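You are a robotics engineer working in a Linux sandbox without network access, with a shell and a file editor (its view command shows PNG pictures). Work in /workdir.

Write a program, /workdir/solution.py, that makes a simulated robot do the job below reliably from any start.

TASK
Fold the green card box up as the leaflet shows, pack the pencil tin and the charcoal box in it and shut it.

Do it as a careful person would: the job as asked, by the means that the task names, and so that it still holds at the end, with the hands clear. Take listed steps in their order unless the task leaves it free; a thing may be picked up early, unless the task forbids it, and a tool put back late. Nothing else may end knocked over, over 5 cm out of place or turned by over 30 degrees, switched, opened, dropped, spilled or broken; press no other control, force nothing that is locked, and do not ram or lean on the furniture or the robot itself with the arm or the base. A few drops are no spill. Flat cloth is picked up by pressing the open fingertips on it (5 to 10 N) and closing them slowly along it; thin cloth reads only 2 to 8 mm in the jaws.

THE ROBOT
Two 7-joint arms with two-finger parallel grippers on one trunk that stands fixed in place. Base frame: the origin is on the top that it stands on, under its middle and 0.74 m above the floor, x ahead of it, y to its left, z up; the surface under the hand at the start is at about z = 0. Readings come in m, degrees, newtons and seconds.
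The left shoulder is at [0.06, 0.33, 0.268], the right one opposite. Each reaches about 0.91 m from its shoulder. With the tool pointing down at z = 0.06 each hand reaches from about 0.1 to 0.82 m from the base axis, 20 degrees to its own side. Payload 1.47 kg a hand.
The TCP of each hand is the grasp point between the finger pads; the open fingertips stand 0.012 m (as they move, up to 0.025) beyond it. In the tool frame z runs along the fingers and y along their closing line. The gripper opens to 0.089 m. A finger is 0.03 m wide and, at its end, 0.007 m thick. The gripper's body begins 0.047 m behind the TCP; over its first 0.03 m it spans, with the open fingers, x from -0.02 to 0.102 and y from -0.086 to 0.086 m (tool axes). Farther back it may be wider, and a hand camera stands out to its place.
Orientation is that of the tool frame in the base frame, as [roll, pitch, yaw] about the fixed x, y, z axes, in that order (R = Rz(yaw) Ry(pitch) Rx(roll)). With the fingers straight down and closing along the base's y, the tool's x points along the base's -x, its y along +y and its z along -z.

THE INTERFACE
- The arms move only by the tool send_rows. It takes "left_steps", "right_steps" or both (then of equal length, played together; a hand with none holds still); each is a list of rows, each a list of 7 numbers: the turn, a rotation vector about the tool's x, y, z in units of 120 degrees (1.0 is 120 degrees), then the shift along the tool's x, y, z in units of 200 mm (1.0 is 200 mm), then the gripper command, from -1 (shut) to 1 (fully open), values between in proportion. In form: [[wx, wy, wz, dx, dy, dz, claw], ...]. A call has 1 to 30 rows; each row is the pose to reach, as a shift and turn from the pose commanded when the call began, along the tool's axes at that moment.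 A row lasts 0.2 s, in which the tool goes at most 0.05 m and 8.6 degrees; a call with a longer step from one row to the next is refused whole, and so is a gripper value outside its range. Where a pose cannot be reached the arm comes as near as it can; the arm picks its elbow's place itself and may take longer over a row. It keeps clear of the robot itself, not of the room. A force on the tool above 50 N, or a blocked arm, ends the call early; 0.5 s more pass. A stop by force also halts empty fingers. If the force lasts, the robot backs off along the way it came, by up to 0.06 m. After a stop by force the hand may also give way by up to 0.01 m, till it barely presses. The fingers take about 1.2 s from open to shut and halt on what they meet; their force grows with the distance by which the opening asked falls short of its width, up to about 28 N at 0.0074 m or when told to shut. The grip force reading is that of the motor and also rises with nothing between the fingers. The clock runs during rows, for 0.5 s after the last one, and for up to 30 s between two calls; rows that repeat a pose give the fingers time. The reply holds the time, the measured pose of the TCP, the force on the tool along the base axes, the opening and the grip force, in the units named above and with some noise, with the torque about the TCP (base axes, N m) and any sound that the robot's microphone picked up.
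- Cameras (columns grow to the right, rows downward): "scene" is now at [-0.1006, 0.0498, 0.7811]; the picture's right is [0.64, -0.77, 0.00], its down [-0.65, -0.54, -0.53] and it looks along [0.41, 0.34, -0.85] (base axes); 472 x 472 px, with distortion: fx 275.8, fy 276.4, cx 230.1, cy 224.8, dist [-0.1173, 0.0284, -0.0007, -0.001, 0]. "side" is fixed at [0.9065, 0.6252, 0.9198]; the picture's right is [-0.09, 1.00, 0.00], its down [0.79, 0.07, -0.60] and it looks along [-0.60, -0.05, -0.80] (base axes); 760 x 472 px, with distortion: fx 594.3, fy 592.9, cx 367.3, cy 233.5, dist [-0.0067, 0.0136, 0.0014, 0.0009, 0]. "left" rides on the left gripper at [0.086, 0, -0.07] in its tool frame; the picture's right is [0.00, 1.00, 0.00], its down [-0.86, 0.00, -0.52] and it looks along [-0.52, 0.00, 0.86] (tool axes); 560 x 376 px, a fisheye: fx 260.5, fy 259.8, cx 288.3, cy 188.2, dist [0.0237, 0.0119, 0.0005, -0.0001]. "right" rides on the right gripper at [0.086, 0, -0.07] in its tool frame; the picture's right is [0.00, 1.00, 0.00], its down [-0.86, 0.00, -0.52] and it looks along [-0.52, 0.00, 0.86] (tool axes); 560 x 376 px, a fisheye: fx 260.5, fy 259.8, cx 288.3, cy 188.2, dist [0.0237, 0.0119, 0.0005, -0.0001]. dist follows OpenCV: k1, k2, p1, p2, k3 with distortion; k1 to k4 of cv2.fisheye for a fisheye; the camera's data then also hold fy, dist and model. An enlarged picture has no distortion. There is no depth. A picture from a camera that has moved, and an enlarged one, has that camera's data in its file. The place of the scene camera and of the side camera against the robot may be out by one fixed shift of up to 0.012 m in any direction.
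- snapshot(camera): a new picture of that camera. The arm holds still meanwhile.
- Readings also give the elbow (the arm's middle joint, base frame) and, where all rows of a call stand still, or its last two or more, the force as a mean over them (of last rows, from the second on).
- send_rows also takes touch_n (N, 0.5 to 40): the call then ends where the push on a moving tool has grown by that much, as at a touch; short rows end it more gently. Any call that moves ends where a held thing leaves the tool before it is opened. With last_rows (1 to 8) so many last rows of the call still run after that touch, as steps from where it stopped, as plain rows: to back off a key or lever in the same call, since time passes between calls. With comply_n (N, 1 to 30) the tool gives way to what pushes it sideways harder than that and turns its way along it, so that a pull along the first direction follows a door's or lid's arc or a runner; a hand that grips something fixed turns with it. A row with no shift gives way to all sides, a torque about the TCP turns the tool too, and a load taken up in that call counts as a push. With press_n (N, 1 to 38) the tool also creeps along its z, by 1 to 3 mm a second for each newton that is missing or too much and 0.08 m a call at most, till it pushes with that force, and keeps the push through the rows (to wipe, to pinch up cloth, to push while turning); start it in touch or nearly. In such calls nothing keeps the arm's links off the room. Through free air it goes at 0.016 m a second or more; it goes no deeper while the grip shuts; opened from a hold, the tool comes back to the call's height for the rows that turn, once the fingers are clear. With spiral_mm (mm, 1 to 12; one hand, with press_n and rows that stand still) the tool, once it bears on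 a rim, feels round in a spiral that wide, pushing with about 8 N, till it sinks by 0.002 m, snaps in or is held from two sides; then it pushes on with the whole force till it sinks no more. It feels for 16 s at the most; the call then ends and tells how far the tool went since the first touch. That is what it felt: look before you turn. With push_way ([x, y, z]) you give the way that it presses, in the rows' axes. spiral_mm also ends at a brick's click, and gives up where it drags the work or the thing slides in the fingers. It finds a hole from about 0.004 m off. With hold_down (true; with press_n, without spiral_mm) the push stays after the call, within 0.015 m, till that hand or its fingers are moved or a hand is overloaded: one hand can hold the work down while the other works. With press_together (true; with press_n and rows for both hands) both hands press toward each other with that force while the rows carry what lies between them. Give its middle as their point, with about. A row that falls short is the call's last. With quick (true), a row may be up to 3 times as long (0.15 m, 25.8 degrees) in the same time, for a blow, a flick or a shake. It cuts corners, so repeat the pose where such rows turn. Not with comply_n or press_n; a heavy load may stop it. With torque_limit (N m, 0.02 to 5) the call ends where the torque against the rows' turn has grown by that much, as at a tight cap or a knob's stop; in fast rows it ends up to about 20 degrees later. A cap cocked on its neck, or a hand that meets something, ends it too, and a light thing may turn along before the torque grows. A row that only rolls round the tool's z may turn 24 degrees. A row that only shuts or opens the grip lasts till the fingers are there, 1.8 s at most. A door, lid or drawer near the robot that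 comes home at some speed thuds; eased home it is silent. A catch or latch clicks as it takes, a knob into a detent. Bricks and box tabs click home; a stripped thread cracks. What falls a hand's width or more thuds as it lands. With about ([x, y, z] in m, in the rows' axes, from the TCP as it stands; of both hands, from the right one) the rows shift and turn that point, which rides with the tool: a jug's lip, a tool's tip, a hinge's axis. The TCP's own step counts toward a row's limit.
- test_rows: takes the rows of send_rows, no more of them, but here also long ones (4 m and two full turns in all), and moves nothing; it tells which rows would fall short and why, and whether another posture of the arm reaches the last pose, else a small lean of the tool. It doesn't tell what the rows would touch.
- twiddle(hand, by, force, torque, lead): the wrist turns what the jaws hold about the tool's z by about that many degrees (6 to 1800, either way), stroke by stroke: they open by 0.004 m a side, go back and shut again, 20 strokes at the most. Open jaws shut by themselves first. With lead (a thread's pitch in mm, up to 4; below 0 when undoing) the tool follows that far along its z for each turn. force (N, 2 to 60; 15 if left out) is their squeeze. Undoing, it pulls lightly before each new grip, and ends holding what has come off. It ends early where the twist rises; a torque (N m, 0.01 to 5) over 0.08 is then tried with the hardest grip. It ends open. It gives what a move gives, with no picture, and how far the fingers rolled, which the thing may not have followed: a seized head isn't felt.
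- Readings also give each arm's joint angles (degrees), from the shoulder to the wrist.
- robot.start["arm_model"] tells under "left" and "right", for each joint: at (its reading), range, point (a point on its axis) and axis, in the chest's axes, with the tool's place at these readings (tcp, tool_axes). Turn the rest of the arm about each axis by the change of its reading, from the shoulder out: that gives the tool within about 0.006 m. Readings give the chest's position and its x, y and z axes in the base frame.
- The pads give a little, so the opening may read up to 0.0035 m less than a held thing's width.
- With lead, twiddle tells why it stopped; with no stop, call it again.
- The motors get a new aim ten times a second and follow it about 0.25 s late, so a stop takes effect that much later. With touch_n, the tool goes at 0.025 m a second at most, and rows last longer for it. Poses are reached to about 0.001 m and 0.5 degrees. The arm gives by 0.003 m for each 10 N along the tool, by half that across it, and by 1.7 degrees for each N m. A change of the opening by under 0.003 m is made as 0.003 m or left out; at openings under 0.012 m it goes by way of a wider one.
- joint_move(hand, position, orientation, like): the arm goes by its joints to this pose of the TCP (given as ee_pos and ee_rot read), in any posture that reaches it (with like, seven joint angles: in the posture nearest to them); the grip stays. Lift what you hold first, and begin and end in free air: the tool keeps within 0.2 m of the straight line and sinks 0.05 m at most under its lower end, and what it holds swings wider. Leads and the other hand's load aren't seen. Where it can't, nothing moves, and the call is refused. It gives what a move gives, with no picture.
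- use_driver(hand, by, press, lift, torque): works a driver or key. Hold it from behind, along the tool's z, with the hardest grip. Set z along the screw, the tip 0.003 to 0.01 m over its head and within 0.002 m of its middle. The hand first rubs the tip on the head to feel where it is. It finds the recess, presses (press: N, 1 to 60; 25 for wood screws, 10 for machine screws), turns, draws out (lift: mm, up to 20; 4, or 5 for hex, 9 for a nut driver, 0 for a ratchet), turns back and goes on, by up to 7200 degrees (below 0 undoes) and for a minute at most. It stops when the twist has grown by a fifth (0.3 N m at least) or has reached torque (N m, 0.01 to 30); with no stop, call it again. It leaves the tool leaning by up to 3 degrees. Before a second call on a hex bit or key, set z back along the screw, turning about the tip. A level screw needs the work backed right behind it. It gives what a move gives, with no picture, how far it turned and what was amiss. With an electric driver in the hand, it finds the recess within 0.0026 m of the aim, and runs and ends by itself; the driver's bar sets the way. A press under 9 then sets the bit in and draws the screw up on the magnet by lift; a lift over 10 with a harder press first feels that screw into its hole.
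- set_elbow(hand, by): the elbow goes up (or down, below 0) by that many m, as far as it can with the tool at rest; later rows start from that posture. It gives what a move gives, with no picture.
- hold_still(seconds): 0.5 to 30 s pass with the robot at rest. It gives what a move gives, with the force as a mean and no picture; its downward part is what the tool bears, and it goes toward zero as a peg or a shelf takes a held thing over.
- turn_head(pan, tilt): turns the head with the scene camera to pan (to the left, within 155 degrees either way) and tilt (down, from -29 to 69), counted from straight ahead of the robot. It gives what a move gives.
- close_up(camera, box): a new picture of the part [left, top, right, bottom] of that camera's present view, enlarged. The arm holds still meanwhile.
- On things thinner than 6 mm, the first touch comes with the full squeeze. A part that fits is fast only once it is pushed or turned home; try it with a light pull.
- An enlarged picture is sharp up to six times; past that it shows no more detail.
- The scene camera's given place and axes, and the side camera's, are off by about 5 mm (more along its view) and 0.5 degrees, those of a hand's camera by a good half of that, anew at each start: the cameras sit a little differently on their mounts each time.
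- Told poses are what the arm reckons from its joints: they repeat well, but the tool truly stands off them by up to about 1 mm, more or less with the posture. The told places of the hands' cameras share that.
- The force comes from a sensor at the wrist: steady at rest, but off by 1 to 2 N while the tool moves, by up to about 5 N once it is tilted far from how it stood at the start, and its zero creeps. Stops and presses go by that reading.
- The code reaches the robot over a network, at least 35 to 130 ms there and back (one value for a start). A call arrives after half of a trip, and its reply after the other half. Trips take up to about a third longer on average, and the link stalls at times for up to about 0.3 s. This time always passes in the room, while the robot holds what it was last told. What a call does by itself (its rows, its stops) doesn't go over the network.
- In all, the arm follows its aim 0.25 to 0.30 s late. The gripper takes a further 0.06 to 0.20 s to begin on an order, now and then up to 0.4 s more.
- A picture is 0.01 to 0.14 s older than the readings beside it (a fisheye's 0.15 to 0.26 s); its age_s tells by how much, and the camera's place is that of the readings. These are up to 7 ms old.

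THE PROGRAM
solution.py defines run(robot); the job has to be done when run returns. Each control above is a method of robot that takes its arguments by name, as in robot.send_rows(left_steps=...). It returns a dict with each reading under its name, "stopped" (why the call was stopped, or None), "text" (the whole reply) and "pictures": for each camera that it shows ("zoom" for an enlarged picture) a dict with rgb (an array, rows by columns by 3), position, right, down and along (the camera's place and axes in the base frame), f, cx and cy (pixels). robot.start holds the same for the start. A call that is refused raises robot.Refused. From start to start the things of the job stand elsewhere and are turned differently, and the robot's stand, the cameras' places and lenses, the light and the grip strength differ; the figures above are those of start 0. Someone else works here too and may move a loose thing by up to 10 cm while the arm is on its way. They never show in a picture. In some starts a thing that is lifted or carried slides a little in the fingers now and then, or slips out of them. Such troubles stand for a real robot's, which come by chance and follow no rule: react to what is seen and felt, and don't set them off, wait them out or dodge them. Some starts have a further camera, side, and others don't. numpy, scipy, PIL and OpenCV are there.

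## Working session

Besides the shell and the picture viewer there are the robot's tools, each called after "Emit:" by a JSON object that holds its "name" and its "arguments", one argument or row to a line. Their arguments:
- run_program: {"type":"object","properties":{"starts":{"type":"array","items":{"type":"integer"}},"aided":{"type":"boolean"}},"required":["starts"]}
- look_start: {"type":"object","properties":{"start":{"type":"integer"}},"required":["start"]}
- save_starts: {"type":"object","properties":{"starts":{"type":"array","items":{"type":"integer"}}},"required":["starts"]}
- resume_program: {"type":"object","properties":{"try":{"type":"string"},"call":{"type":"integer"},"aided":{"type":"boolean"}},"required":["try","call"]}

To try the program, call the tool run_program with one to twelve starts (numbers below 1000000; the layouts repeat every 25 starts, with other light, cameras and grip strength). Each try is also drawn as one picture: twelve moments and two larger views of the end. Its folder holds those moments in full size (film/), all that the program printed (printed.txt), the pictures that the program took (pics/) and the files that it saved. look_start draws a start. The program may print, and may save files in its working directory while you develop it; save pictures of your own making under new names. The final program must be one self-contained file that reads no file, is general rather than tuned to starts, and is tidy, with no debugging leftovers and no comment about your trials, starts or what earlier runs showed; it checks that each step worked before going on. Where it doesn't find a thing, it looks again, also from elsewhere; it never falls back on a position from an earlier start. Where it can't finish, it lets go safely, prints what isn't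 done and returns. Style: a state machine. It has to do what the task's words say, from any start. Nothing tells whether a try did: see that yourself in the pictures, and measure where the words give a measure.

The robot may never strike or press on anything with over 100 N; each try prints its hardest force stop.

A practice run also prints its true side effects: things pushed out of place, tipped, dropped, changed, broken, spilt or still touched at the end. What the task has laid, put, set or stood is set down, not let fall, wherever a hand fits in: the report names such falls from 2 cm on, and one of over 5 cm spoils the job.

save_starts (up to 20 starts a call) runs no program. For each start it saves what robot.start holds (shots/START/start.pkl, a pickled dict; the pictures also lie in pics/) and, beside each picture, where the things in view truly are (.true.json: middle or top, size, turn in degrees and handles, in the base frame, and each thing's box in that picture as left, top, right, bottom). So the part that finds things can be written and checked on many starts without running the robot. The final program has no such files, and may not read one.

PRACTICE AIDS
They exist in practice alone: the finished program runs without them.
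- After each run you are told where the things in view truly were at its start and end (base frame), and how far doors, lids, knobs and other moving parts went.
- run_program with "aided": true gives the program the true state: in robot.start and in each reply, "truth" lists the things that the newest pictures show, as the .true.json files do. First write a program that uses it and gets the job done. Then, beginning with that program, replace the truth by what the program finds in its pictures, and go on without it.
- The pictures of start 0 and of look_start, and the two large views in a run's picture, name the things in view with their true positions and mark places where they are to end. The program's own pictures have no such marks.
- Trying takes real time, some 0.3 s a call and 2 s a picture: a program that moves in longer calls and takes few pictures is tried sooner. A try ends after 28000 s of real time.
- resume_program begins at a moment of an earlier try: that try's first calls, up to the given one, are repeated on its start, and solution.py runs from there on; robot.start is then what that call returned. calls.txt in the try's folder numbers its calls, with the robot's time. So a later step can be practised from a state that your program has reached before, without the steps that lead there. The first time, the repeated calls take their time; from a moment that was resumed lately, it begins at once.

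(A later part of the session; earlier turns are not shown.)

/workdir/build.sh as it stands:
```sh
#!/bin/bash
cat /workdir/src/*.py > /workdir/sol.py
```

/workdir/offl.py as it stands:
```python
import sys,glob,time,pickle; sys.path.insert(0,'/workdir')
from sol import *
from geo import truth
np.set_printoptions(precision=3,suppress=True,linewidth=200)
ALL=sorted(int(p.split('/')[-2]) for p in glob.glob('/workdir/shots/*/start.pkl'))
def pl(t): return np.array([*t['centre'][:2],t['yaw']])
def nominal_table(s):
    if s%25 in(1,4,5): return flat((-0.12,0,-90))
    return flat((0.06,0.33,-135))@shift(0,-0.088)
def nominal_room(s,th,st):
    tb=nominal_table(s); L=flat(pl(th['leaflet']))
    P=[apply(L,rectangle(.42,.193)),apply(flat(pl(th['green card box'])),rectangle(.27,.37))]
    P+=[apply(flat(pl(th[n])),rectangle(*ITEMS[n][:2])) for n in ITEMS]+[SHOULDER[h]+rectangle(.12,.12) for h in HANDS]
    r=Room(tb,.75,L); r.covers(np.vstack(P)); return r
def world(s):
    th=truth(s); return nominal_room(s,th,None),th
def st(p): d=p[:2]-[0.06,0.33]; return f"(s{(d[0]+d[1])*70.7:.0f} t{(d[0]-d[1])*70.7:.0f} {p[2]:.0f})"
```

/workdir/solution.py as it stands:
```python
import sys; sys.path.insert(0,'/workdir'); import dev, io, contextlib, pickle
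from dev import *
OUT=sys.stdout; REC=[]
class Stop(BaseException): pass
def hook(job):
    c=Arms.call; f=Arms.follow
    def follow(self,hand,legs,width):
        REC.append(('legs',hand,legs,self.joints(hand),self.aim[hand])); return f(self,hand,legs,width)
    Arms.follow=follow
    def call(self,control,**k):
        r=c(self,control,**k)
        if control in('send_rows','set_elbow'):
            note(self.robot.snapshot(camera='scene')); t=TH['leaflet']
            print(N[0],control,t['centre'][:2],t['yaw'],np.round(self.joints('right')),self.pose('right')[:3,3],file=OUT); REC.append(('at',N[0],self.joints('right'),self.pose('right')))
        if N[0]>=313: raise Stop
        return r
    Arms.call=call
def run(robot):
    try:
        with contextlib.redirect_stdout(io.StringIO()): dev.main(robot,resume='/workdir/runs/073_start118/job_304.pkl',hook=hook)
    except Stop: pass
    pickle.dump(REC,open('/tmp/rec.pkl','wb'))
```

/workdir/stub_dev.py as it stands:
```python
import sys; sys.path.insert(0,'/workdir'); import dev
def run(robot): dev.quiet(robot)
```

```bash
cd /workdir && cat src/55_eyes.py
```

```text
# ---------------------------------------------------------------------------------- keeping track

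TABLE_DEPTH = 0.75
ROUGH, FINE = 0.004, 0.0013


def page_points(scale, spacing=0.03):
    return rim(LEAFLET.mean(0) + (LEAFLET - LEAFLET.mean(0)) * scale, spacing)[0]


def item_shape(name):
    length, width, height = ITEMS[name]
    on = [rim(rectangle(length - inset, width - inset, z), spacing)[0]
          for inset, z, spacing in ((0.008, height, 0.014), (0.008, 0.005, 0.035), (0.028, height, 0.01))]
    return np.vstack(on), rim(rectangle(length + 0.026, width + 0.026, height / 2), 0.02)[0]


def card_shape(angles):
    edge = np.nonzero(OUTLINE.cut & (OUTLINE.points[:, 2] == 0))[0][::4]
    beside = OUTLINE.points[edge] + 0.012 * OUTLINE.outward[edge]
    return card_points(angles, 0.08, inset=0.004), beside[(OUTLINE.panel_at(beside) < 0) & (max(angles.values()) < 10)]


def near_edge(shots):
    """A pose on the table's edge behind the robot, with y across the table."""
    def step(lines):
        strips = [[(x, side * y, 0) for x in np.arange(-0.9, 0.9, 0.04) for y in (0.008, 0.025)] for side in (1, -1)]
        table, floor = (sum(shot.evidence("table", apply(flat(lines), strip)) for shot in shots) for strip in strips)
        return (np.maximum(table, 0) * np.maximum(-floor, 0)).sum(-1)

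    lines = np.array([place_of(flat((0, 0, yaw)) @ shift(y=-back)) for yaw in range(-180, 1, 2) for back in np.arange(0.05, 0.5, 0.01)])
    lines = lines[apply(np.linalg.inv(flat(lines)), list(SHOULDER.values()))[..., 1].min(-1) > 0.04]
    scores = in_parts(step, lines, 300)
    return flat(lines[scores > 0.97 * scores.max()].mean(0)) if scores.max() > 8 else None


def table_places(table, step, turns):
    places = np.array([(x, y, 0) for x in np.arange(-0.4, 1, step) for y in np.arange(-1, 1, step)])
    across = coordinates(np.linalg.inv(table), places)[1]
    places = places[(across > 0) & (across < TABLE_DEPTH) & (norm(places) < 1.05)]
    return np.vstack([places + [0, 0, yaw] for yaw in turns])


def page_border(shots, places, widths=(0.003, 0.006)):
    """For each place of the leaflet, how much of its page's border the pictures show there."""
    points, along = rim(LEAFLET, 0.015)
    outward = np.cross(along, unit(np.cross(*np.diff(LEAFLET[:3], axis=0))))
    inside, outside = (np.array([shot.evidence("leaflet", apply(flat(places), points + side * width * outward))
                                 for shot in shots for width in widths]) for side in (-1, 1))
    return (np.maximum(inside, 0) * np.maximum(-outside, 0)).sum(0).mean(-1) / len(widths)


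def fit_page(shots, place, reach=(0.03, 5)):
    """The leaflet's place near this one that suits the pictures best, and how much of its border they show."""
    for step in ((0.015, 5), (0.005, 1.5), (0.0015, 0.5)):
        places = grid(place, reach, step)
        scores = in_parts(lambda part: page_border(shots, part, np.array([0.5, 1]) * (step[0] + 0.004)), places, 500)
        place, reach = places[np.argmax(scores)], step
    return place, scores.max()


def find_leaflet(shots, table):
    """The leaflet's place, or None: a white page on the table that faces the robot and has green pictures on it."""
    places = table_places(table, 0.04, range(0, 360, 15))
    places = places[(Room.to_robot(apply(flat(places), page_points(1, 0.1))).min(-1) > 0.03) & (dot(flat(places)[:, :3, 1], places * [1, 1, 0]) > 0)]
    pictures, found = np.vstack([page_points(scale, 0.015) for scale in np.arange(0.1, 0.9, 0.1)]), []
    for place, _ in locate(shots[2:], "leaflet", (page_points(0.94), page_points(1.1)), places, (0.04, 15), 8):
        place, score = locate(shots, "leaflet", (page_points(0.97), page_points(1.04)), grid(place, (0.04, 6), (0.01, 2)), (0.01, 2))[0]
        if 0.04 < max((shot.evidence("card", apply(flat(place), pictures)) > 0).mean() for shot in shots[2:]) < 0.5:
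            found.append((place, score))
    place, score = max(found, key=lambda entry: entry[1], default=(None, 0))
    return place if score > 0.45 else None


class Eyes:
    """What is known of the box and the loose things, and the looks that keep it up to date."""

    def __init__(self, arms):
        self.arms, arms.clutter = arms, self.solid_points
        self.place, self.angles, self.items = None, dict.fromkeys(PANELS, 0.0), {}
        self.mounts, self.covariance = np.zeros(12), np.diag(SPREADS ** 2)
        self.taken, self.tied, self.page = set(), None, None

    def box(self):
        """The box's pose; while a hand holds it, it goes where that hand goes."""
        if not self.tied:
            return flat(self.place)
        hand, position = self.tied
        return flat(self.place + (self.arms.pose(hand)[:3, 3] - position) * [1, 1, 0])

    def tie(self, hand):
        if self.place is not None:
            self.place = place_of(self.box())
        self.tied = (hand, self.arms.pose(hand)[:3, 3]) if hand else None

    def state(self):
        return np.r_[place_of(self.box()), list(self.angles.values()), self.mounts]

    def knows_camera(self, hand):
        return np.diag(self.covariance)[MOUNT[hand]][3:].max() < 0.0015 ** 2

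    def loose(self):
        return {name: place for name, place in self.items.items() if name not in self.taken}

    def solid_points(self, without=None, above=-1.0):
        points = [np.array([[9.0, 0, 0.05]])]
        if self.place is not None:
            points.append(apply(self.box(), card_points(self.angles, 0.03)))
        points += [apply(flat(place), rim(rectangle(*ITEMS[name]), 0.02)[0]) for name, place in self.loose().items() if name != without]
        return np.vstack([part[part[:, 2] > above] for part in points])

    # -- taking pictures

    def robot_balls(self):
        """Balls that cover the robot and its load."""
        sets = [fixed_balls(), *map(self.arms.balls, HANDS)]
        if self.arms.loaded:
            sets.append((apply(self.arms.pose(self.arms.loaded), LOAD), np.full(len(LOAD), LOAD_RADIUS)))
        return joined(*sets)

    def with_leaflet(self, balls):
        if not self.arms.room:
            return balls
        page = apply(self.arms.room.leaflet, np.vstack([page_points(scale) for scale in (0.9, 0.7, 0.5, 0.3, 0.1)]))
        return joined(balls, (page, np.full(len(page), 0.024)))

    def shot(self, camera):
        shot = Shot(self.arms.call("snapshot", camera=camera)["pictures"][camera], self.robot_balls(), camera if camera in HANDS else None)
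        shot.balls, shot.camera = self.with_leaflet(shot.robot), camera_of(shot, np.r_[np.zeros(ANGLES.stop), self.mounts])
        return shot

    def sight(self, M, points, screens):
        """From 0 to 1, how well the camera of a hand at this pose sees the points."""
        camera = M @ HAND_CAMERA
        x, y, z = coordinates(np.linalg.inv(camera), points)
        seen = (abs(np.arctan2(x, z)) < 0.95) & (abs(np.arctan2(y, z)) < 0.66) & ~hidden(camera[:3, 3], points, screens)
        return (seen * np.minimum(1, 0.2 / norm(points - camera[:3, 3])) ** 0.5).mean()

    def glance(self, points):
        """Pictures from the hands that see something of the points from where they are."""
        return [self.shot(hand) for hand in HANDS if self.sight(self.arms.pose(hand), points, self.with_leaflet(self.robot_balls())) > 0.12]

    def view(self, points, earlier=()):
        """Takes a free hand to where its camera sees the points well, and otherwise than in the earlier shots."""
        arms, options, count, random = self.arms, [], 400, self.arms.random
        middle, size = points.mean(0), norm(points - points.mean(0)).max()
        for hand in (hand for hand in HANDS if hand != arms.busy):
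            width, other = arms.opening[hand], arms.balls(OTHER[hand])
            lean = np.maximum(0, random.uniform(-40, 40, count))
            R = rz(heading(middle - SHOULDER[hand])) @ ry(-lean) @ down(random.uniform(-140, 140, count) * cos(2 * lean))
            aims = middle + random.normal(0, 0.05, (count, 3)) * [1, 1, 0]
            distance = random.uniform(0.18, 0.3 + size, (count, 1))
            poses = pose(R, aims - distance * (R @ HAND_CAMERA[:3, 2]) - R @ HAND_CAMERA[:3, 3])
            poses = poses[(poses[:, 2, 3] > 0.1) & (poses[:, 2, 3] < TRAVEL_Z)]
            free = arms.clearance(hand, poses, width, self.solid_points(), other if arms.busy else None)
            for M in poses[(free > MARGINS + 0.005).all(-1)]:
                mine = posture(hand, M, width)[:2]
                worth = self.sight(M, points, joined(fixed_balls(), other, mine)) - 0.3 * (apart(mine, other) < MARGINS[-1])
                worth += 0.2 * (self.knows_camera(hand) or any(shot.hand == hand for shot in earlier))
                worth += 0.005 * min([70] + [gap(shot.told, M @ HAND_CAMERA)[1] for shot in earlier if shot.hand])
                options.append((worth - 0.004 * rows_between(polar(hand, arms.aim[hand]), polar(hand, M)), hand, M))
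        for _, hand, M in sorted(options, key=lambda option: -option[0])[:20:5]:
            try:
                arms.travel(hand, M, arms.opening[hand])
                return self.shot(hand)
            except Cramped:
                continue
        raise Failed("no hand finds a place to look from")

    # -- finding things

    def survey(self):
        """Finds the table's edge, the leaflet and the blank with the head's camera, then looks closely at all things."""
        arms, shots = self.arms, [self.shot(camera) for camera in (*HANDS, "scene")]
        pan, tilt = arms.reading["head pan, tilt"]
        for turn in (35, -35, 70, -70, None):
            table = near_edge(shots[2:])
            leaflet = None if table is None else find_leaflet(shots, table)
            if leaflet is not None:
                break
            if turn is None:
                raise Failed("the table and the leaflet are not to be seen")
            arms.call("turn_head", pan=float(np.clip(pan + turn, -150, 150)), tilt=float(min(tilt, 60)))
            shots.append(self.shot("scene"))
        arms.room = Room(table, TABLE_DEPTH, flat(leaflet))
        for shot in shots:
            shot.balls = self.with_leaflet(shot.robot)
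        self.page = fit_page(shots[-1:], leaflet)[0]
        self.place_leaflet(shots[:2])
        self.place = locate(shots, "card", card_shape(self.angles), table_places(table, 0.04, range(0, 360, 15)), (0.04, 15), 6)[0][0]
        arms.room.covers(apply(self.box(), rectangle(0.27, 0.37)))
        self.spot_items(shots)
        shots += self.look_at_box(within=0.0008, shots=shots[:2])
        if not self.place_leaflet([shot for shot in dict.fromkeys(shots) if shot.hand]):
            self.place_leaflet([self.view(apply(arms.room.leaflet, page_points(1)))])
        for name in ITEMS:
            if name not in self.items:
                self.find_item(name, shots)

    def place_leaflet(self, shots):
        """Tells whether these pictures from the hands show the leaflet well, and takes its place from them."""
        place, shown = fit_page(shots, place_of(self.arms.room.leaflet))
        if shown > 0.3:
            self.arms.room.leaflet = flat(place)
        return shown > 0.3

    def watch_leaflet(self):
        """Takes note of it if the head's camera no longer sees the leaflet where it did."""
        room, shots = self.arms.room, [self.shot("scene")]
        place, shown = fit_page(shots, self.page, (0.105, 30))
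        if shown > max(0.2, 0.1 + page_border(shots, self.page)):
            room.leaflet, self.page = flat(place) @ np.linalg.inv(flat(self.page)) @ room.leaflet, place

    def track(self, shots, worked, slack):
        """Fits the box to the pictures: from where it should be, else from wherever nearby there is green in its shape."""
        def fit_from(state, slack, loose=(), **options):
            doubt = np.zeros(len(SPREADS))
            doubt[PLACE], doubt[ANGLES], doubt[[CREASE[name] for name in loose]] = slack * SPREADS[PLACE], SPREADS[ANGLES], 5
            return Fit(shots, state, self.covariance + np.diag(doubt ** 2), **options)

        state, creases = self.state(), sets_of(worked)[0] if worked else []
        loose = creases[:1] if worked == "front wall" else creases
        fit = fit_from(state, slack, loose)
        if not fit.sure() or fit.spreads[:2].max() > ROUGH or fit.found.mean() < 0.72:
            places = np.vstack([grid(state[PLACE] + [0, 0, turn], (0.14, 40), (0.02, 10)) for turn in (0, 180)[:1 + (state[ANGLES].max() < 10)]])
            for place, _ in locate(shots, "card", card_shape(self.angles), places, (0.02, 10), 2):
                other = fit_from(np.r_[place, state[PLACE.stop:]], slack + 1, loose)
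                fit = other if other.score > fit.score + 8 else fit
        if worked:
            for start in (fit.state, state):
                other = fit_from(swing(shots, start, worked), slack, creases, reaches=(9, 6, 4, 3, 3))
                fit = other if other.score > fit.score + 6 else fit
                if norm(fit.state[:2] - state[:2]) < 0.005:
                    break
        return fit

    def look_at_box(self, worked=None, within=ROUGH, slack=1.0, shots=None, views=4):
        """Finds the box to within that distance, and the angles of the creases that were worked on. Returns its shots.
        Without further views it only makes the best of what the hands see from where they are."""
        for attempt in range(views + 1):
            points = apply(self.box(), np.vstack([card_points(self.angles, 0.06), card_points(self.angles, 0.008, [worked or "floor"])]))
            shots = shots + [self.view(points, shots)] if attempt else shots or self.glance(points)
            if not shots:
                continue
            fit = self.track(shots, worked, slack)
            if not fit.sure() and attempt and len(shots) > 1 and (last := self.track(shots[-1:], worked, slack)).sure():
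                fit, shots = last, shots[-1:]
            if not fit.sure():
                continue
            self.tie(self.tied and self.tied[0])
            self.place = fit.state[PLACE]
            shown = not worked or (fit.spreads[CREASE[worked]] < 2.5 and fit.count(worked)[0] > max(3, fit.count(worked)[1])
                                   and abs(fit.state[CREASE[worked]] - self.angles[worked]) < 15)
            self.angles.update({name: fit.state[CREASE[name]] for name in (sets_of(worked)[0] if worked else [])})
            if fit.spreads[:2].max() < within and fit.spreads[2] < 500 * within and shown or attempt > 2:
                self.mounts, self.covariance = fit.state[ANGLES.stop:], fit.covariance.copy()
                self.covariance[ANGLES] = self.covariance[:, ANGLES] = 0
                self.spot_items(shots)
                return shots
        if views:
            raise Failed("the box is not to be seen")
        return shots

    def spot_items(self, shots):
        """Takes note of the loose things that these pictures show."""
        for name in ITEMS:
            if name not in self.taken:
                self.spot_item(name, shots, self.items.get(name), 0.72, 0.72)

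    def spot_item(self, name, shots, near=None, least=0.52, least_there=0.05):
        """Tells whether one of the pictures shows the thing, near that place or anywhere, and takes note of it.
        Right at that place a lesser likeness will do, as glare may wash out a part of it."""
        room, found = self.arms.room, []
        places = table_places(np.linalg.inv(room.table), 0.02, range(0, 180, 30)) if near is None else grid(near, (0.14, 90), (0.02, 30))
        places = places[(room.to_leaflet(places * [1, 1, 0]) > 0.015) & (room.to_robot(places * [1, 1, 0]) > 0.01)]
        for shot in shots:
            eye = shot.camera[:3, 3]
            if len(steep := places[norm(places[:, :2] - eye[:2]) < 1.6 * eye[2]]):
                place, score = locate([shot], name, item_shape(name), steep, (0.02, 30), 3)[0]
                there = near is not None and np.less(gap(flat(place), flat(near)), (0.015, 12)).all()
                if score > (least_there if there else least):
                    found.append((score - 0.3 * norm(eye - place * [1, 1, 0]), place))
        if found:
            self.items[name] = max(found, key=lambda entry: entry[0])[1]
            room.covers(apply(flat(self.items[name]), rectangle(*ITEMS[name][:2])))
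        return bool(found)

    def find_item(self, name, shots):
        """Looks for a thing all over the table, each time at the nearest part that the pictures haven't shown."""
        room, last = self.arms.room, self.items.get(name, self.place) * [1, 1, 0]
        spots = table_places(np.linalg.inv(room.table), 0.03, [0])
        spots = spots[(room.to_furniture(spots) > 0.03) & (room.to_robot(spots) > 0.02)]
        for _ in range(7):
            if self.spot_item(name, shots):
                return
            shown = sum(shot.evidence("anything", spots) * np.minimum(1, 0.3 / norm(spots - shot.camera[:3, 3])) ** 2 for shot in shots)
            spot = spots[np.argmin(norm(spots - last) + 0.5 * np.minimum(shown, 2))]
            shots = shots + [self.view(spots[norm(spots - spot) < 0.12], shots)]
        raise Failed(f"the {name} is not to be seen")
```

```bash
cd /workdir && sed -n 1,250p src/60_skills.py
```

```text
# ---------------------------------------------------------------------------------- handiwork

HOLD_FORCE, DRAG_FORCE, EAR_FOLD, GRASP_Z = 26, 8, 162, 0.004
FOLDS = {"side": (152, 8, 4.5), "wing": (157, 8, 4.5), "flap": (112, 1, 16)}    # over-fold to, seconds there, hand's tilt


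class Hands:
    """What the hands do to the box and to the loose things."""

    def __init__(self, arms, eyes):
        self.arms, self.eyes = arms, eyes
        self.station, self.planned = None, None
        self.holding, self.push_way, self.source = None, None, None
        self.follows, self.stroked, self.idle_force = 0.65, set(), None

    def box(self):
        return self.eyes.box()

    def begin(self, station):
        self.station, self.planned = station, self.box()

    def obstacle(self, room=0.01):
        """A loose thing that is in the way of the step in hand, or None."""
        others = {name: place for name, place in self.eyes.loose().items() if name != self.station.name or len(self.station.route) > 1}
        return next((name for name, place in others.items() if self.station.room_for(name, place[None])[0] < room), None)

    def approach(self, hand, hover, then, within=FINE, views=4):
        """Takes the hand to hover(), a pose and opening by the box, and corrects it by a fresh look."""
        arms = self.arms
        for slack in (1.0, 0.15, 0.15):
            arms.travel(hand, *hover(), then)
            there = arms.aim[hand]
            self.eyes.look_at_box(within=within if slack == 1 else ROUGH, slack=slack, views=views)
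            distance, angle = gap(self.box(), self.planned)
            if distance > 0.012 or angle > 4 or self.obstacle(0.003):
                raise Changed("something has been moved")
            if gap(there, arms.aim[hand])[0] < 0.005:
                return arms.move(hand, hover(), step=0.01)
        return arms.travel(hand, *hover(), then)

    # -- holding the card down

    def holds_for(self, station):
        return self.holding == (station.hands[STEADY], station.poses[0][0].tolist())

    def hold(self, station):
        arms, hand, M = self.arms, station.hands[STEADY], station.poses[0][0]
        if self.holding:
            return

        def at(z):
            return self.box() @ shift(z=z) @ M

        self.approach(hand, lambda: (at(0.09), 0), [at(0.004)], ROUGH)
        if arms.move(hand, at(0.012), step=0.005, touch_n=6):
            raise Failed("something is in the holding hand's way")
        arms.move(hand, at(0.004), step=0.003)
        fingers = at(0)[:3, 2]
        self.push_way = unit(-UP - 0.35 * unit(fingers * [1, 1, 0]))
        arms.busy, self.holding = hand, (hand, M.tolist())
        force = HOLD_FORCE * min(1, (0.8 / norm((at(0)[:3, 3] - SHOULDER[hand])[:2])) ** 2.5)
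        arms.move(hand, pause=10, press_n=force, hold_down=True, push_way=(at(0)[:3, :3].T @ self.push_way).tolist())
        if arms.force(hand)[2] < HOLD_FORCE / 2:
            raise Failed("the holding hand doesn't bear on the card")
        self.eyes.tie(hand)

    def release(self):
        """Tells whether a hand was holding the card down."""
        if not self.holding:
            return False
        arms, hand = self.arms, self.holding[0]
        path = pose(p=np.linspace(0, 0.08, 3)[:, None] * UP - 0.018 * self.push_way) @ arms.pose(hand)
        arms.make_room(hand, path, 0)
        self.eyes.tie(None)
        self.holding, arms.busy, arms.aim[hand] = None, None, arms.pose(hand)
        arms.move(hand, *path, step=0.02)
        arms.arrive(hand, 0.003)
        return True

    # -- folding

    def land(self, hand, at, then, within=FINE):
        """Sets the fingertips on the table and tells at what height they met it; at(z) is the pose for a height."""
        arms = self.arms
        self.approach(hand, lambda: at(0.085), then, within)
        if arms.move(hand, at(0.025), at(0.007), step=0.005, touch_n=5):
            raise Failed("the fingers came down on something")
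        arms.arrive(hand)
        self.idle_force = arms.force(hand)
        arms.move(hand, at(-0.004), step=0.003, touch_n=1.5)
        height = arms.aim[hand][2, 3] - at(0)[0][2, 3]
        if height > 0.0026 and self.station.name not in self.stroked:
            raise Failed("the fingers came down on the card")
        return height if height < 0.0026 else 0.001

    def bears(self, hand, crease, most):
        """Whether a lifted panel pushes back on the finger. From now on it may not lie flat."""
        self.stroked.add(self.station.name)
        return 1.2 < (self.arms.force(hand) - self.idle_force) @ (self.box() @ crease)[:3, 0] < most

    def fold(self, station):
        """Lifts a panel by its edge, folds it well past upright so that the crease takes a set, and lets it spring back."""
        arms, hand, name, need = self.arms, station.hands[WORKING], station.name, station.stage.needs[1]
        goal, seconds, last_tilt = FOLDS[name.split()[-1]]
        crease, outline = PANELS[name][1:]
        first, last = apply(np.linalg.inv(crease), need.points[:2])
        length, crease = apply(np.linalg.inv(crease), outline)[:, 0].max(), crease @ shift(y=first[1])
        R, slide, width = crease[:3, :3].T @ station.turns[1], last[1] - first[1], need.width
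        finger, radius = np.sign(R[0, 1]), (length + CARD) * sin(39) + 0.001

        def at(u, z, v=0.0, tilt=4.5):
            return self.box() @ crease @ tip(ry(tilt) @ R, (u, v, z), width, finger), width

        def lifting(angle):
            return at(length * cos(angle) - 0.0015 * sin(angle) - 0.011, table + (length + CARD) * sin(angle))

        def over(angle):
            return at(radius * cos(angle) + 0.0015 * sin(angle), table + 0.0015 + radius * sin(angle) - 0.0015 * cos(angle),
                      np.interp(angle, [85, 115], [0, slide]), last_tilt)

        def folded():
            u, _, z = apply(np.linalg.inv(self.box() @ crease) @ arms.pose(hand), [tip_offset(arms.width(hand), finger)])[0]
            return np.degrees(np.arctan2(z - table - 0.0015, u) + np.arcsin(0.0015 / np.hypot(u, z)))

        if self.eyes.angles[name] < 45:
            table = self.land(hand, lambda z: at(length + 0.012, z), self.box() @ station.poses[1])
            for top in (30, 39, 39, 39, 39):
                arms.move(hand, at(length + 0.002, table), at(length - 0.0055, table), *map(lifting, np.linspace(0, top, 9)), pause=3)
                if self.bears(hand, crease, 9.5) and top > 35:
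                    break
                arms.move(hand, at(length + 0.008, table + length * sin(top)), at(length + 0.008, table + 0.0005), pause=1)
            else:
                raise Failed(f"the {name} doesn't come up")
        else:
            table, outside = 0.0007, length * cos(self.eyes.angles[name]) + 0.016
            self.approach(hand, lambda: at(outside, 0.085), self.box() @ station.poses[1])
            arms.move(hand, at(outside, table + radius), step=0.01)
        arms.move(hand, at(0.002, table + radius, tilt=last_tilt), step=0.005, turn=3, pause=1)
        angle = goal
        arms.move(hand, *map(over, np.linspace(90, angle, 9)[1:]), step=0.02, pause=1)
        while folded() < goal - 1 and angle < goal + 20:
            angle += min(8, 1.2 * (goal - folded()))
            arms.move(hand, over(angle), pause=2)
        arms.wait(seconds)
        arms.move(hand, *map(over, np.arange(angle - 15, 114, -15)),
                  *[at(u, z, slide, last_tilt) for u, z in ((0, radius), (0.012, radius), (0.025, 0.085))], step=0.02)

    def ear(self, station):
        """Sweeps an ear round its upright crease with the shut fingers, then sets its side wall upright again."""
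        arms, hand, R = self.arms, station.hands[WORKING], station.turns[1]
        s, end = np.sign(station.stage.needs[1].points[0, :2])

        def at(angle, off=0.0015, z=0.01):
            along, outward = np.array([-s * sin(angle), end * cos(angle), 0]), np.array([s * cos(angle), end * sin(angle), 0])
            corner = np.clip(4 * R.T @ outward, -1, 1) * [0.015, 0.012, 0]
            return self.box() @ tip(R, np.array([s * 0.0865, end * 0.0782, z]) + 0.042 * along + off * outward + R @ corner)

        def beside(x, z):
            return self.box() @ tip(R, (s * (x + (0.015 if abs(R[0, 0]) > 0.5 else 0.012)), end * 0.05, z))

        start = np.clip(self.eyes.angles[station.name] + 3, -25, 55)
        self.approach(hand, lambda: (at(start, 0.022, 0.075), 0), self.box() @ station.poses[1])
        if arms.move(hand, at(start, 0.022), step=0.005, touch_n=5):
            raise Failed("the fingers came down on something")
        arms.move(hand, *map(at, np.linspace(start, 90, 8)), *map(at, np.linspace(90, EAR_FOLD, 8)[1:]))
        arms.wait(5)
        arms.move(hand, *map(at, np.linspace(EAR_FOLD, 70, 6)[1:]), at(70, z=0.075), beside(0.11, 0.075), beside(0.11, 0.035))
        arms.move(hand, beside(0.085, 0.035), step=0.01, pause=1)
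        arms.move(hand, beside(0.11, 0.035), beside(0.11, 0.085), step=0.02)

    def front_wall(self, station):
        """Stands the front wall up, rolls its top and the inner wall over the ears, and presses the tabs into their slots."""
        arms, hand, crease = self.arms, station.hands[WORKING], PANELS["front wall"][1]
        R, length = crease[:3, :3].T @ station.turns[1], 0.1025
        outer = np.sign(R[0, 1])

        def at(u, z, tilt=6.5, width=0.04, finger=outer):
            return self.box() @ crease @ tip(ry(tilt) @ R, (u, 0, z), width, finger), width

        def arc(hinge, radius, angles):
            return [at(hinge + radius * cos(a) - 0.0015 * sin(a), table + (radius + 0.002) * sin(a)) for a in angles]

        def top(angle, depth=0.0):
            return at(-0.002 - 0.021 * sin(angle) + (0.002 - depth) * cos(angle),
                      0.0507 + 0.021 * cos(angle) + (0.002 - depth) * sin(angle), 2)

        def inner(u, z, tilt=0.0, width=0.028):
            return at(u, z, tilt, width, -outer)

        def rolling(angle):
            u, z = -0.0066 - 0.041 * cos(angle) - 0.0005 * sin(angle), 0.0515 - 0.041 * sin(angle) + 0.0005 * cos(angle)
            across = np.array([0.002 - u, z - np.interp(angle, [10, 68], [0.025, 0.0135])])
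            return inner(u, z, heading(across), norm(across))

        if self.eyes.angles["front wall"] < 25:
            table = self.land(hand, lambda z: at(length + 0.012, z), self.box() @ station.poses[1])
            for _ in range(3):
                enter = [at(u, table) for u in (length + 0.002, length - 0.0055, length - 0.011)]
                arms.move(hand, *enter, *arc(0.0525, 0.039, np.linspace(0, 48, 11)), pause=1)
                arms.move(hand, at(length + 0.008, table + 0.029), at(length + 0.008, table + 0.0005), pause=1)
                arms.move(hand, *enter, *arc(0, length - 0.013, np.r_[0, np.linspace(0, 45, 12)]), pause=3)
                if self.bears(hand, crease, 8):
                    break
                arms.move(hand, at(length + 0.008, 0.065), at(length + 0.008, table + 0.0005), pause=1)
            else:
                raise Failed("the front wall doesn't come up")
            arms.move(hand, at(0.03, 0.07), at(0, 0.071), step=0.01, pause=1)
            arms.move(hand, *[top(a, 0.007) for a in np.linspace(0, 75, 13)[1:]])
            arms.wait(8)
            arms.move(hand, *map(top, (60, 30, 0)), at(0.04, 0.085), at(0.08, 0.085), inner(0.055, 0.085, 38, 0.054), pause=1)
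        else:
            self.approach(hand, lambda: inner(0.08, 0.1, 38, 0.054), self.box() @ station.poses[1])
            arms.move(hand, inner(0.055, 0.085, 38, 0.054))
        path = ((0.02, 0.084), (-0.005, 0.082), (-0.027, 0.074), (-0.042, 0.06))
        arms.move(hand, *[inner(u, z, 38, 0.054) for u, z in path], step=0.008, pause=1)
        arms.move(hand, *map(rolling, (10, 25, 40, 55)), step=0.004, turn=4, pause=1)
        arms.move(hand, inner(-0.022, 0.012), inner(-0.0235, 0.0048), step=0.004, pause=1)
        arms.move(hand, inner(-0.006, 0.0075, width=0), pause=3)
        pinched = arms.width(hand)
        arms.move(hand, inner(-0.018, 0.007, width=0.032), pause=1)
        arms.move(hand, inner(-0.018, 0.085, width=0.032), step=0.02)
        if pinched > 0.0125:
            raise Failed("the inner wall doesn't come home")
        arms.move(hand, inner(-0.008, 0.075, width=0), inner(-0.008, 0.06, width=0), pause=1)
        arms.move(hand, inner(-0.008, 0.05, width=0), step=0.003, touch_n=2)
        arms.move(hand, pause=20, press_n=15)
        arms.lift(hand, 0.11)

    def back_wall(self, station):
        """One hand tips the tray, the other reaches under the lid and carries it up and over to set the back wall's crease."""
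        arms, (steady, hand) = self.arms, station.hands
        grip = tip(station.turns[0], (0, FRONT_WALL_Y, 0.03))

        def at(y, z):
            return self.box() @ tip(station.turns[1], (0, y, z))

        self.take_wall(steady, grip, self.box() @ station.poses[0])
        self.approach(hand, lambda: (at(0.36, 0.1), 0), self.box() @ station.poses[1], ROUGH)
        held = arms.aim[steady]
        self.eyes.tie(None)
        arms.move(steady, shift(z=0.002) @ self.box() @ about(rx(12), (0, -0.083, 0)) @ np.linalg.inv(self.box()) @ held, turn=3)
        if arms.move(hand, at(0.36, 0.015), step=0.005, touch_n=5):
            raise Failed("the fingers came down on something")
        arms.move(hand, at(0.268, 0.015), step=0.025, pause=1)
        arms.move(steady, held, turn=3, pause=1)
        path = ((0.268, 0.03), (0.262, 0.055), (0.245, 0.085), (0.22, 0.11), (0.19, 0.13), (0.165, 0.135),
                (0.16, 0.1), (0.145, 0.06), (0.135, 0.03), (0.115, 0.033), (0.1, 0.038), (0.085, 0.04))
        arms.move(hand, *[at(y, z) for y, z in path], step=0.01)
        arms.wait(8)
        arms.move(hand, at(0.13, 0.04), at(0.18, 0.06), at(0.22, 0.08), at(0.26, 0.12), step=0.02)
```

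```bash
cd /workdir && sed -n 251,470p src/60_skills.py; cat v_sur.py; cat lg.sh; cat fakes.sh; cat ed.py
```

```text
        self.leave_wall(steady)

    def lid(self, station):
        """One hand swings the lid over and down; the other backs the box, then tucks the flap in behind the front wall."""
        arms, (steady, hand) = self.arms, station.hands
        wall, lid = self.eyes.angles["back wall"], self.eyes.angles["lid"]

        def face(y, z, tilt):
            return self.box() @ tip(leaning(90, tilt, 180), (0, y, z), x=-0.015)

        def on_lid(wall, lid, along, off=0.008):
            way, out = np.array([0, cos(wall + lid), sin(wall + lid)]), np.array([0, sin(wall + lid), -cos(wall + lid)])
            hinge = np.array([0, 0.0815 + 0.0494 * cos(wall), 0.0015 + 0.0494 * sin(wall)])
            return self.box() @ tip(station.turns[1], hinge + along * way + off * out)

        def swing(*path):
            steps = [q for a, b in zip(path, path[1:]) for q in np.linspace(a, b, 5)[1:]]
            arms.move(hand, *[on_lid(*q) for q in steps], step=0.02, pause=1)

        self.approach(steady, lambda: (face(-0.12, 0.11, 25), 0), self.box() @ station.poses[0])
        if arms.move(steady, face(-0.11, 0.04, 25), step=0.005, touch_n=5):
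            raise Failed("the fingers came down on something")
        arms.busy = steady
        self.approach(hand, lambda: (on_lid(wall - 3, lid - 7, 0.1, 0.03), 0), self.box() @ station.poses[1], ROUGH, views=0)
        arms.move(steady, face(-0.084, 0.04, 25), step=0.01)
        swing((wall - 3, lid - 7, 0.085), (max(wall, 60), max(lid, 22), 0.08), (max(wall, 78), max(lid, 22), 0.075),
              (90, max(lid, 22), 0.07), (90, max(lid, 40), 0.064), (90, 55, 0.06), (90, 65, 0.058), (90, 73, 0.058))
        arms.move(steady, face(-0.1, 0.04, 25), face(-0.1, 0.058, 10), step=0.01)
        arms.move(steady, face(-0.068, 0.058, 10), step=0.003, pause=1)
        swing((90, 73, 0.058), (90, 78, 0.059), (90, 83, 0.06), (90, 88, 0.061), (90, 92, 0.062))
        arms.move(steady, face(-0.11, 0.06, 10), step=0.01)
        swing((90, 92, 0.062), (90, 97, 0.064), (90, 102, 0.066))
        arms.wait(3)
        arms.lift(hand, 0.15, step=0.01)
        arms.lift(steady, 0.13)
        arms.busy = None

    # -- moving the box

    def take_wall(self, hand, grip, then):
        arms = self.arms
        self.approach(hand, lambda: (shift(z=0.06) @ self.box() @ grip, 0.035), then, ROUGH)
        if arms.move(hand, self.box() @ grip, step=0.005, touch_n=4):
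            raise Failed("the fingers came down on the wall")
        arms.busy = hand
        if not 0.0005 < arms.grip(hand, 0) < 0.013:
            raise Failed("the fingers don't hold the wall")
        self.eyes.tie(hand)

    def leave_wall(self, hand):
        self.eyes.tie(None)
        self.arms.busy = None
        self.arms.grip(hand, 0.035)
        self.arms.lift(hand, 0.12)

    def slide(self, route):
        """Takes the box by a wall and slides it along the route, as far as one grip reaches."""
        def reached(choice):
            free = self.arms.room.fit(choice[0], flat(route) @ choice[1], 0.035)[2]
            count = np.argmin(np.r_[free > 0, False])
            return count, min(free[:count].min(initial=1), ENOUGH), self.eyes.knows_camera(choice[0])

        hand, grip = max(itertools.product(HANDS, wall_grips(self.eyes.angles)), key=reached)
        route = route[:reached((hand, grip))[0]]
        if len(route) < 2:
            raise Failed("no grip takes the box along its way")
        self.take_wall(hand, grip, flat(route) @ grip)
        card = apply(flat(route[::2]), card_points(self.eyes.angles, 0.05)).reshape(-1, 3)
        if apart(self.arms.balls(OTHER[hand]), (card, 0.0)) < 0.03:
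            self.arms.give_way(OTHER[hand], (card, 0.0))
        self.arms.make_room(hand, flat(route) @ grip, 0.035)
        self.arms.move(hand, *flat(route[1:]) @ grip, step=0.015, turn=4, pause=1)
        self.leave_wall(hand)
        self.eyes.place = route[-1]

    def nudge(self, goal):
        """Turns the flat blank as the goal lies by pushing its edge, if a hand can, and tells whether one did."""
        arms, room, options = self.arms, self.arms.room, []
        turn, card = wrap(goal[2] - self.eyes.place[2]), card_points(self.eyes.angles, 0.05)
        for (edge, pivot, sign), part in itertools.product(edge_pushes(), (1, 0.5)):
            motion = about(rz(np.linspace(0, part * turn, 5)), pivot)
            places = place_of(self.box() @ motion)
            left = card_room(room, card, rectangle(0.15, 0.15), places)
            for hand, camera in itertools.product(HANDS, range(0, 360, 90) if sign * turn > 0 else []):
                stroke = motion @ edge @ tip(down(camera), (-0.007 if camera % 180 else -0.015, 0, 0))
                poses = self.box() @ np.array([pose(p=-0.012 * edge[:3, 0]) @ stroke[0], *stroke])
                free = min(room.fit(hand, np.vstack([poses, shift(z=HOVER) @ poses[[0, -1]]]), 0)[2].min(),
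                           room.on_table(poses[:, :3, 3]).min() - 0.01, left[2:].min() - 0.005, AMPLE)
                options.append((cramped(free) + norm(places[-1, :2] - goal[:2]) + 0.1 * (part < 1), hand, np.linalg.inv(self.box()) @ poses, motion[-1]))
        cost, hand, stroke, motion = min(options, key=lambda option: option[0])
        if np.isinf(cost):
            return False
        table = self.land(hand, lambda z: (self.box() @ shift(z=z) @ stroke[0], 0), self.box() @ stroke, ROUGH)
        arms.move(hand, *self.box() @ shift(z=table + 0.0003) @ stroke, step=0.005, pause=1)
        arms.lift(hand, 0.12)
        self.eyes.place = place_of(self.box() @ motion)
        self.eyes.look_at_box(slack=4)
        return True

    def drag(self, goal):
        """Draws the flat blank toward the goal with the open fingertips; it follows them only in part."""
        arms, origin = self.arms, self.eyes.place
        for part in (1, 0.6, 0.3):
            wanted = part * (goal - origin) * [1, 1, 0]
            stroke = wanted / self.follows
            spots = apply(self.box(), DRAG_SPOTS) - np.clip(stroke - wanted, -0.04, 0.04) / 2 * (abs(DRAG_SPOTS[:, 1:2]) < 0.11)
            spots = spots[np.minimum(arms.room.on_table(spots), arms.room.on_table(spots + stroke)) > 0.04]
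            strokes = np.array([[tip(down(camera), spot + s * stroke + z * UP, 0.06) for s in (0, 0.5, 1) for z in (0, HOVER)]
                                for spot in spots for camera in range(0, 360, 30)])
            free = np.array([arms.room.fit(hand, strokes, 0.06)[2].min(-1) for hand in HANDS]).T
            if free.max() > ENOUGH * (part - 0.3):
                break
        else:
            raise Failed("no hand can draw the blank along its way")
        best, which = np.unravel_index(np.argmax(np.minimum(free, AMPLE)), free.shape)
        hand, start = HANDS[which], strokes[best, 0]
        self.approach(hand, lambda: (shift(z=0.08) @ start, 0.06), strokes[best], ROUGH)
        arms.move(hand, shift(z=0.03) @ start, step=0.02)
        arms.move(hand, shift(z=-0.004) @ start, step=0.004, touch_n=2)
        if arms.aim[hand][2, 3] > start[2, 3] + 0.006:
            raise Failed("the fingers came down on something")
        arms.move(hand, pause=8, press_n=DRAG_FORCE)
        arms.move(hand, pose(p=stroke) @ arms.aim[hand], step=0.005, pause=1, press_n=DRAG_FORCE)
        arms.lift(hand, 0.12)
        self.eyes.place = origin + wanted
        self.eyes.look_at_box(slack=3)
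        if norm(stroke) > 0.03:
            self.follows = np.clip(dot(self.eyes.place - origin, stroke) / dot(stroke, stroke), 0.5, 0.9)

    # -- the loose things

    def grasp_room(self, name, hand, grasps, places):
        """For each place of the thing and each grasp, the room that the hand has."""
        poses = flat(places)[:, None] @ grasps
        centres, radii, free = self.arms.room.fit(hand, poses, ITEMS[name][1] + 0.024)
        return np.minimum(free, apart((centres, radii), (self.eyes.solid_points(name, above=0.008), -0.005)))

    def pick(self, name, hand, grasp):
        """Takes the thing up by this grasp, a pose in its own frame."""
        arms, eyes, width, planned = self.arms, self.eyes, ITEMS[name][1], self.eyes.items[name]
        arms.travel(hand, shift(z=0.09) @ flat(planned) @ grasp, 0.08, [flat(planned) @ grasp])
        shots = [eyes.shot(hand)]
        if not eyes.spot_item(name, shots, planned):
            eyes.find_item(name, shots)
            raise Changed(f"the {name} has been moved")
        distance, angle = gap(flat(planned), flat(eyes.items[name]))
        if distance > 0.02 or angle > 15 or self.grasp_room(name, hand, grasp[None], eyes.items[name][None]).max() < 0:
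            raise Changed(f"the {name} has been moved")
        M = flat(eyes.items[name]) @ grasp
        arms.move(hand, (shift(z=0.06) @ M, width + 0.024), step=0.015)
        if arms.move(hand, M, step=0.005, touch_n=4) and arms.aim[hand][2, 3] > M[2, 3] + 0.006:
            raise Failed(f"the fingers came down on the {name}")
        if not -0.005 < arms.grip(hand, 0) - width < 0.003:
            raise Failed(f"the fingers don't hold the {name}")
        arms.loaded, self.source = hand, (name, M)
        eyes.taken.add(name)
        arms.move(hand, shift(z=0.04) @ M, step=0.015)

    def set_down(self, name, M):
        """Lowers the thing in hand to that pose of the hand, and lets go of it once it lies there."""
        arms, hand, width = self.arms, self.arms.loaded, ITEMS[name][1]
        above = arms.aim[hand][2, 3]
        if arms.width(hand) < width - 0.006:
            raise Failed(f"the {name} is no longer in the fingers")
        arms.move(hand, shift(z=-0.008) @ M, step=0.004, touch_n=3)
        if 0.005 < arms.aim[hand][2, 3] - M[2, 3] < 0.03:
            arms.move(hand, pause=15, press_n=8)
        if arms.aim[hand][2, 3] - M[2, 3] > 0.014:
            raise Failed(f"the {name} came down on something")
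        arms.loaded = None
        arms.grip(hand, width + 0.012)
        arms.lift(hand, above + 0.02)
        arms.grip(hand, 0.08)

    def put(self, name, M, place):
        """Sets the thing in hand down on the table at a place; M is the hand's pose there."""
        self.arms.travel(self.arms.loaded, shift(z=0.04) @ M, 0, [M])
        self.set_down(name, M)
        self.eyes.items[name] = place
        self.eyes.taken.discard(name)

    def put_in_box(self, name, M):
        """Sets the thing in hand down in the box, where M is the hand's pose, and looks whether it lies in its place."""
        hand, eyes = self.arms.loaded, self.eyes

        def at(z):
            return shift(z=z) @ self.box() @ M

        self.approach(hand, lambda: (at(0.07), 0), [at(0)], ROUGH)
        self.set_down(name, at(0))
        eyes.items[name] = place = place_of(self.box() @ shift(y=PACKED_Y[name]))
        shots = [eyes.shot(hand)]
        if not eyes.spot_item(name, shots, place):
            eyes.find_item(name, shots)
        corners = apply(np.linalg.inv(flat(place)) @ flat(eyes.items[name]), rectangle(*ITEMS[name][:2]))
        if (abs(corners).max(0) > (0.088, ITEMS[name][1] / 2 + 0.016, 1)).any():
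            raise Failed(f"the {name} doesn't lie in its place")

    def unload(self):
        """Takes a thing that is still in the fingers back to where it came from; one that is lost counts as loose again."""
        arms, hand, (name, M) = self.arms, self.arms.loaded, self.source
        place = self.eyes.items[name]
        if arms.width(hand) > ITEMS[name][1] - 0.006:
            arms.aim[hand] = arms.pose(hand)
            arms.lift(hand, 0.1)
            return self.put(name, M, place)
        arms.loaded = None
        self.eyes.taken.discard(name)
        self.eyes.items[name] = place_of(arms.pose(hand))
        arms.lift(hand, 0.16)
        arms.grip(hand, 0.08)
        return self.eyes.find_item(name, [self.eyes.shot(hand)])


def item_grasps(name, tilts):
    """Grasps across the thing's width, in its own frame, the plainest first."""
    return np.array([tip(ry(tilt) @ down(camera), (x, 0, GRASP_Z + 0.015 * sin(abs(tilt))), ITEMS[name][1])
                     for tilt in tilts for x in (0, 0.02, -0.02) for camera in (0, 180)])


"""offline check of the survey's first part on the saved starts"""
from offl import *
import sol
class Stop(Exception): pass
for s in map(int,sys.argv[1:]) if sys.argv[1:] else ALL:
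    st_=pickle.load(open(f'/workdir/shots/{s}/start.pkl','rb')); room,th=world(s); turns=[]
    class R:
        start=st_; Refused=Stop
        def snapshot(self,camera): return st_
        def turn_head(self,**k): turns.append(1); return st_
    a=Arms(R()); e=Eyes(a); sc=[]
    def stop(**k): raise Stop
    e.look_at_box=stop; loc=locate
    def spy(*x,**k):
        r=loc(*x,**k)
        if len(r) in(1,3) and r[0][1]>.3: sc.append(x[1][0]+f'{r[0][1]:.2f}')
        return r
    sol.locate=spy; t=time.time()
    try: e.survey()
    except Stop: pass
    except Failed as f: print(s,f,sc); continue
    def err(p,q,m=360): d=p-q; return f"({d[0]*1000:.0f},{d[1]*1000:.0f},{(d[2]+m/2)%m-m/2:.0f})"
    T=a.room.table@np.linalg.inv(room.table); y=[round(1000*(coordinates(a.room.table,SHOULDER[h])[1])) for h in HANDS]
    print(s,f'{time.time()-t:.0f}s',len(turns),'table',y,round(heading(np.linalg.inv(a.room.table)[:3,0])),'leaf',err(place_of(a.room.leaflet),pl(th['leaflet'])),'box',err(e.place,pl(th['green card box'])),*[err(e.items[n],pl(th[n]),180) if n in e.items else '-' for n in ITEMS],*sc)
#!/bin/bash
# lg.sh run from to : calls of a log; lg.sh run : headlines
if [ -z "$2" ]; then grep '^#' /workdir/runs/$1/log.txt | sed 's/ room=/ r/; s/^# //' | cut -c1-130; else awk -v a=$2 -v b=$3 '{n=($1=="#")?last:$1; last=n; if(n>=a&&n<=b) print}' /workdir/runs/$1/log.txt | sed 's/  */ /g; s/ send / /; s/<crease//; s/\[ /[/g; s/ \]/]/g' | cut -c1-${4:-150}; fi
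#!/bin/bash
# fakes.sh layouts... : run on the kinematic stand-in, two at a time
cd /workdir; export OMP_NUM_THREADS=1 OPENBLAS_NUM_THREADS=1
echo $@ | tr ' ' '\n' | xargs -P2 -I{} sh -c 'timeout 2500 python fake.py {} > /tmp/f{}.txt 2>&1'
for n in $@; do echo "== $n" $(grep -c '^# [0-9]' /tmp/f$n.txt) states; grep -E '^# (TROUBLE|CRASH|END)' /tmp/f$n.txt | cut -c1-110; done
def sub(path, old, new):
    path='/workdir/src/'+[f for f in __import__('os').listdir('/workdir/src') if f.startswith(str(path))][0]
    s=open(path).read()
    assert s.count(old)==1, (path, old[:80], s.count(old))
    open(path,'w').write(s.replace(old,new))
def cut(path, a, b, new):
    path='/workdir/src/'+[f for f in __import__('os').listdir('/workdir/src') if f.startswith(str(path))][0]
    s=open(path).read()
    assert s.count(a)==1, (path, a, s.count(a))
    i=s.index(a); j=s.index(b,i) if b else len(s)
    open(path,'w').write(s[:i]+new+s[j:])
```

```bash
cd /workdir && export OMP_NUM_THREADS=1 OPENBLAS_NUM_THREADS=1 && ./build.sh && timeout 500 python v_sur.py 1 5 6 13 18 19 20 22 24; cp stub_dev.py solution.py
```

```text
1 4s 0 table [188, 222] -93 leaf (1,2,0) box (3,4,-3) (7,3,-0) (-1,-3,2) l1.04 p0.87 c1.00 c0.97
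5 5s 0 table [258, 281] -92 leaf (-3,-3,0) box (-1,-3,1) (-2,-3,1) (0,7,2) l0.67 p1.00 p0.51 c0.98
6 4s 0 table [99, 566] -135 leaf (10,4,-0) box (-2,-2,0) (-1,-3,2) (-7,-5,2) l0.84 p0.88 p0.95 c1.00
13 4s 0 table [104, 562] -134 leaf (3,5,1) box (-4,5,1) (-1,2,-2) (-6,-2,1) l1.16 p0.88 p0.37 c1.00
18 4s 0 table [94, 552] -134 leaf (-5,-4,0) box (-4,-7,1) (0,-3,4) (11,-2,1) l0.97 l0.86 p0.64 p0.94 p0.91 c1.00
19 4s 0 table [99, 566] -135 leaf (-3,-2,-1) box (-1,-3,0) (-1,-2,0) (-3,-4,1) l1.24 p1.00 p0.89 p0.98 c1.00
20 5s 0 table [104, 562] -134 leaf (1,-1,-0) box (-4,-1,0) (1,2,1) (10,10,-1) l0.73 p0.97 p0.71 c0.42 c1.00
22 4s 0 table [104, 562] -134 leaf (1,0,-0) box (-2,-1,-1) (15,11,5) (3,-2,-0) l1.21 p0.69 p0.86 c1.00
24 4s 0 table [104, 562] -134 leaf (0,-0,0) box (-8,1,-0) (-6,-3,-2) (-7,-4,-1) l1.24 p0.97 p0.78 p0.80 c1.00
```

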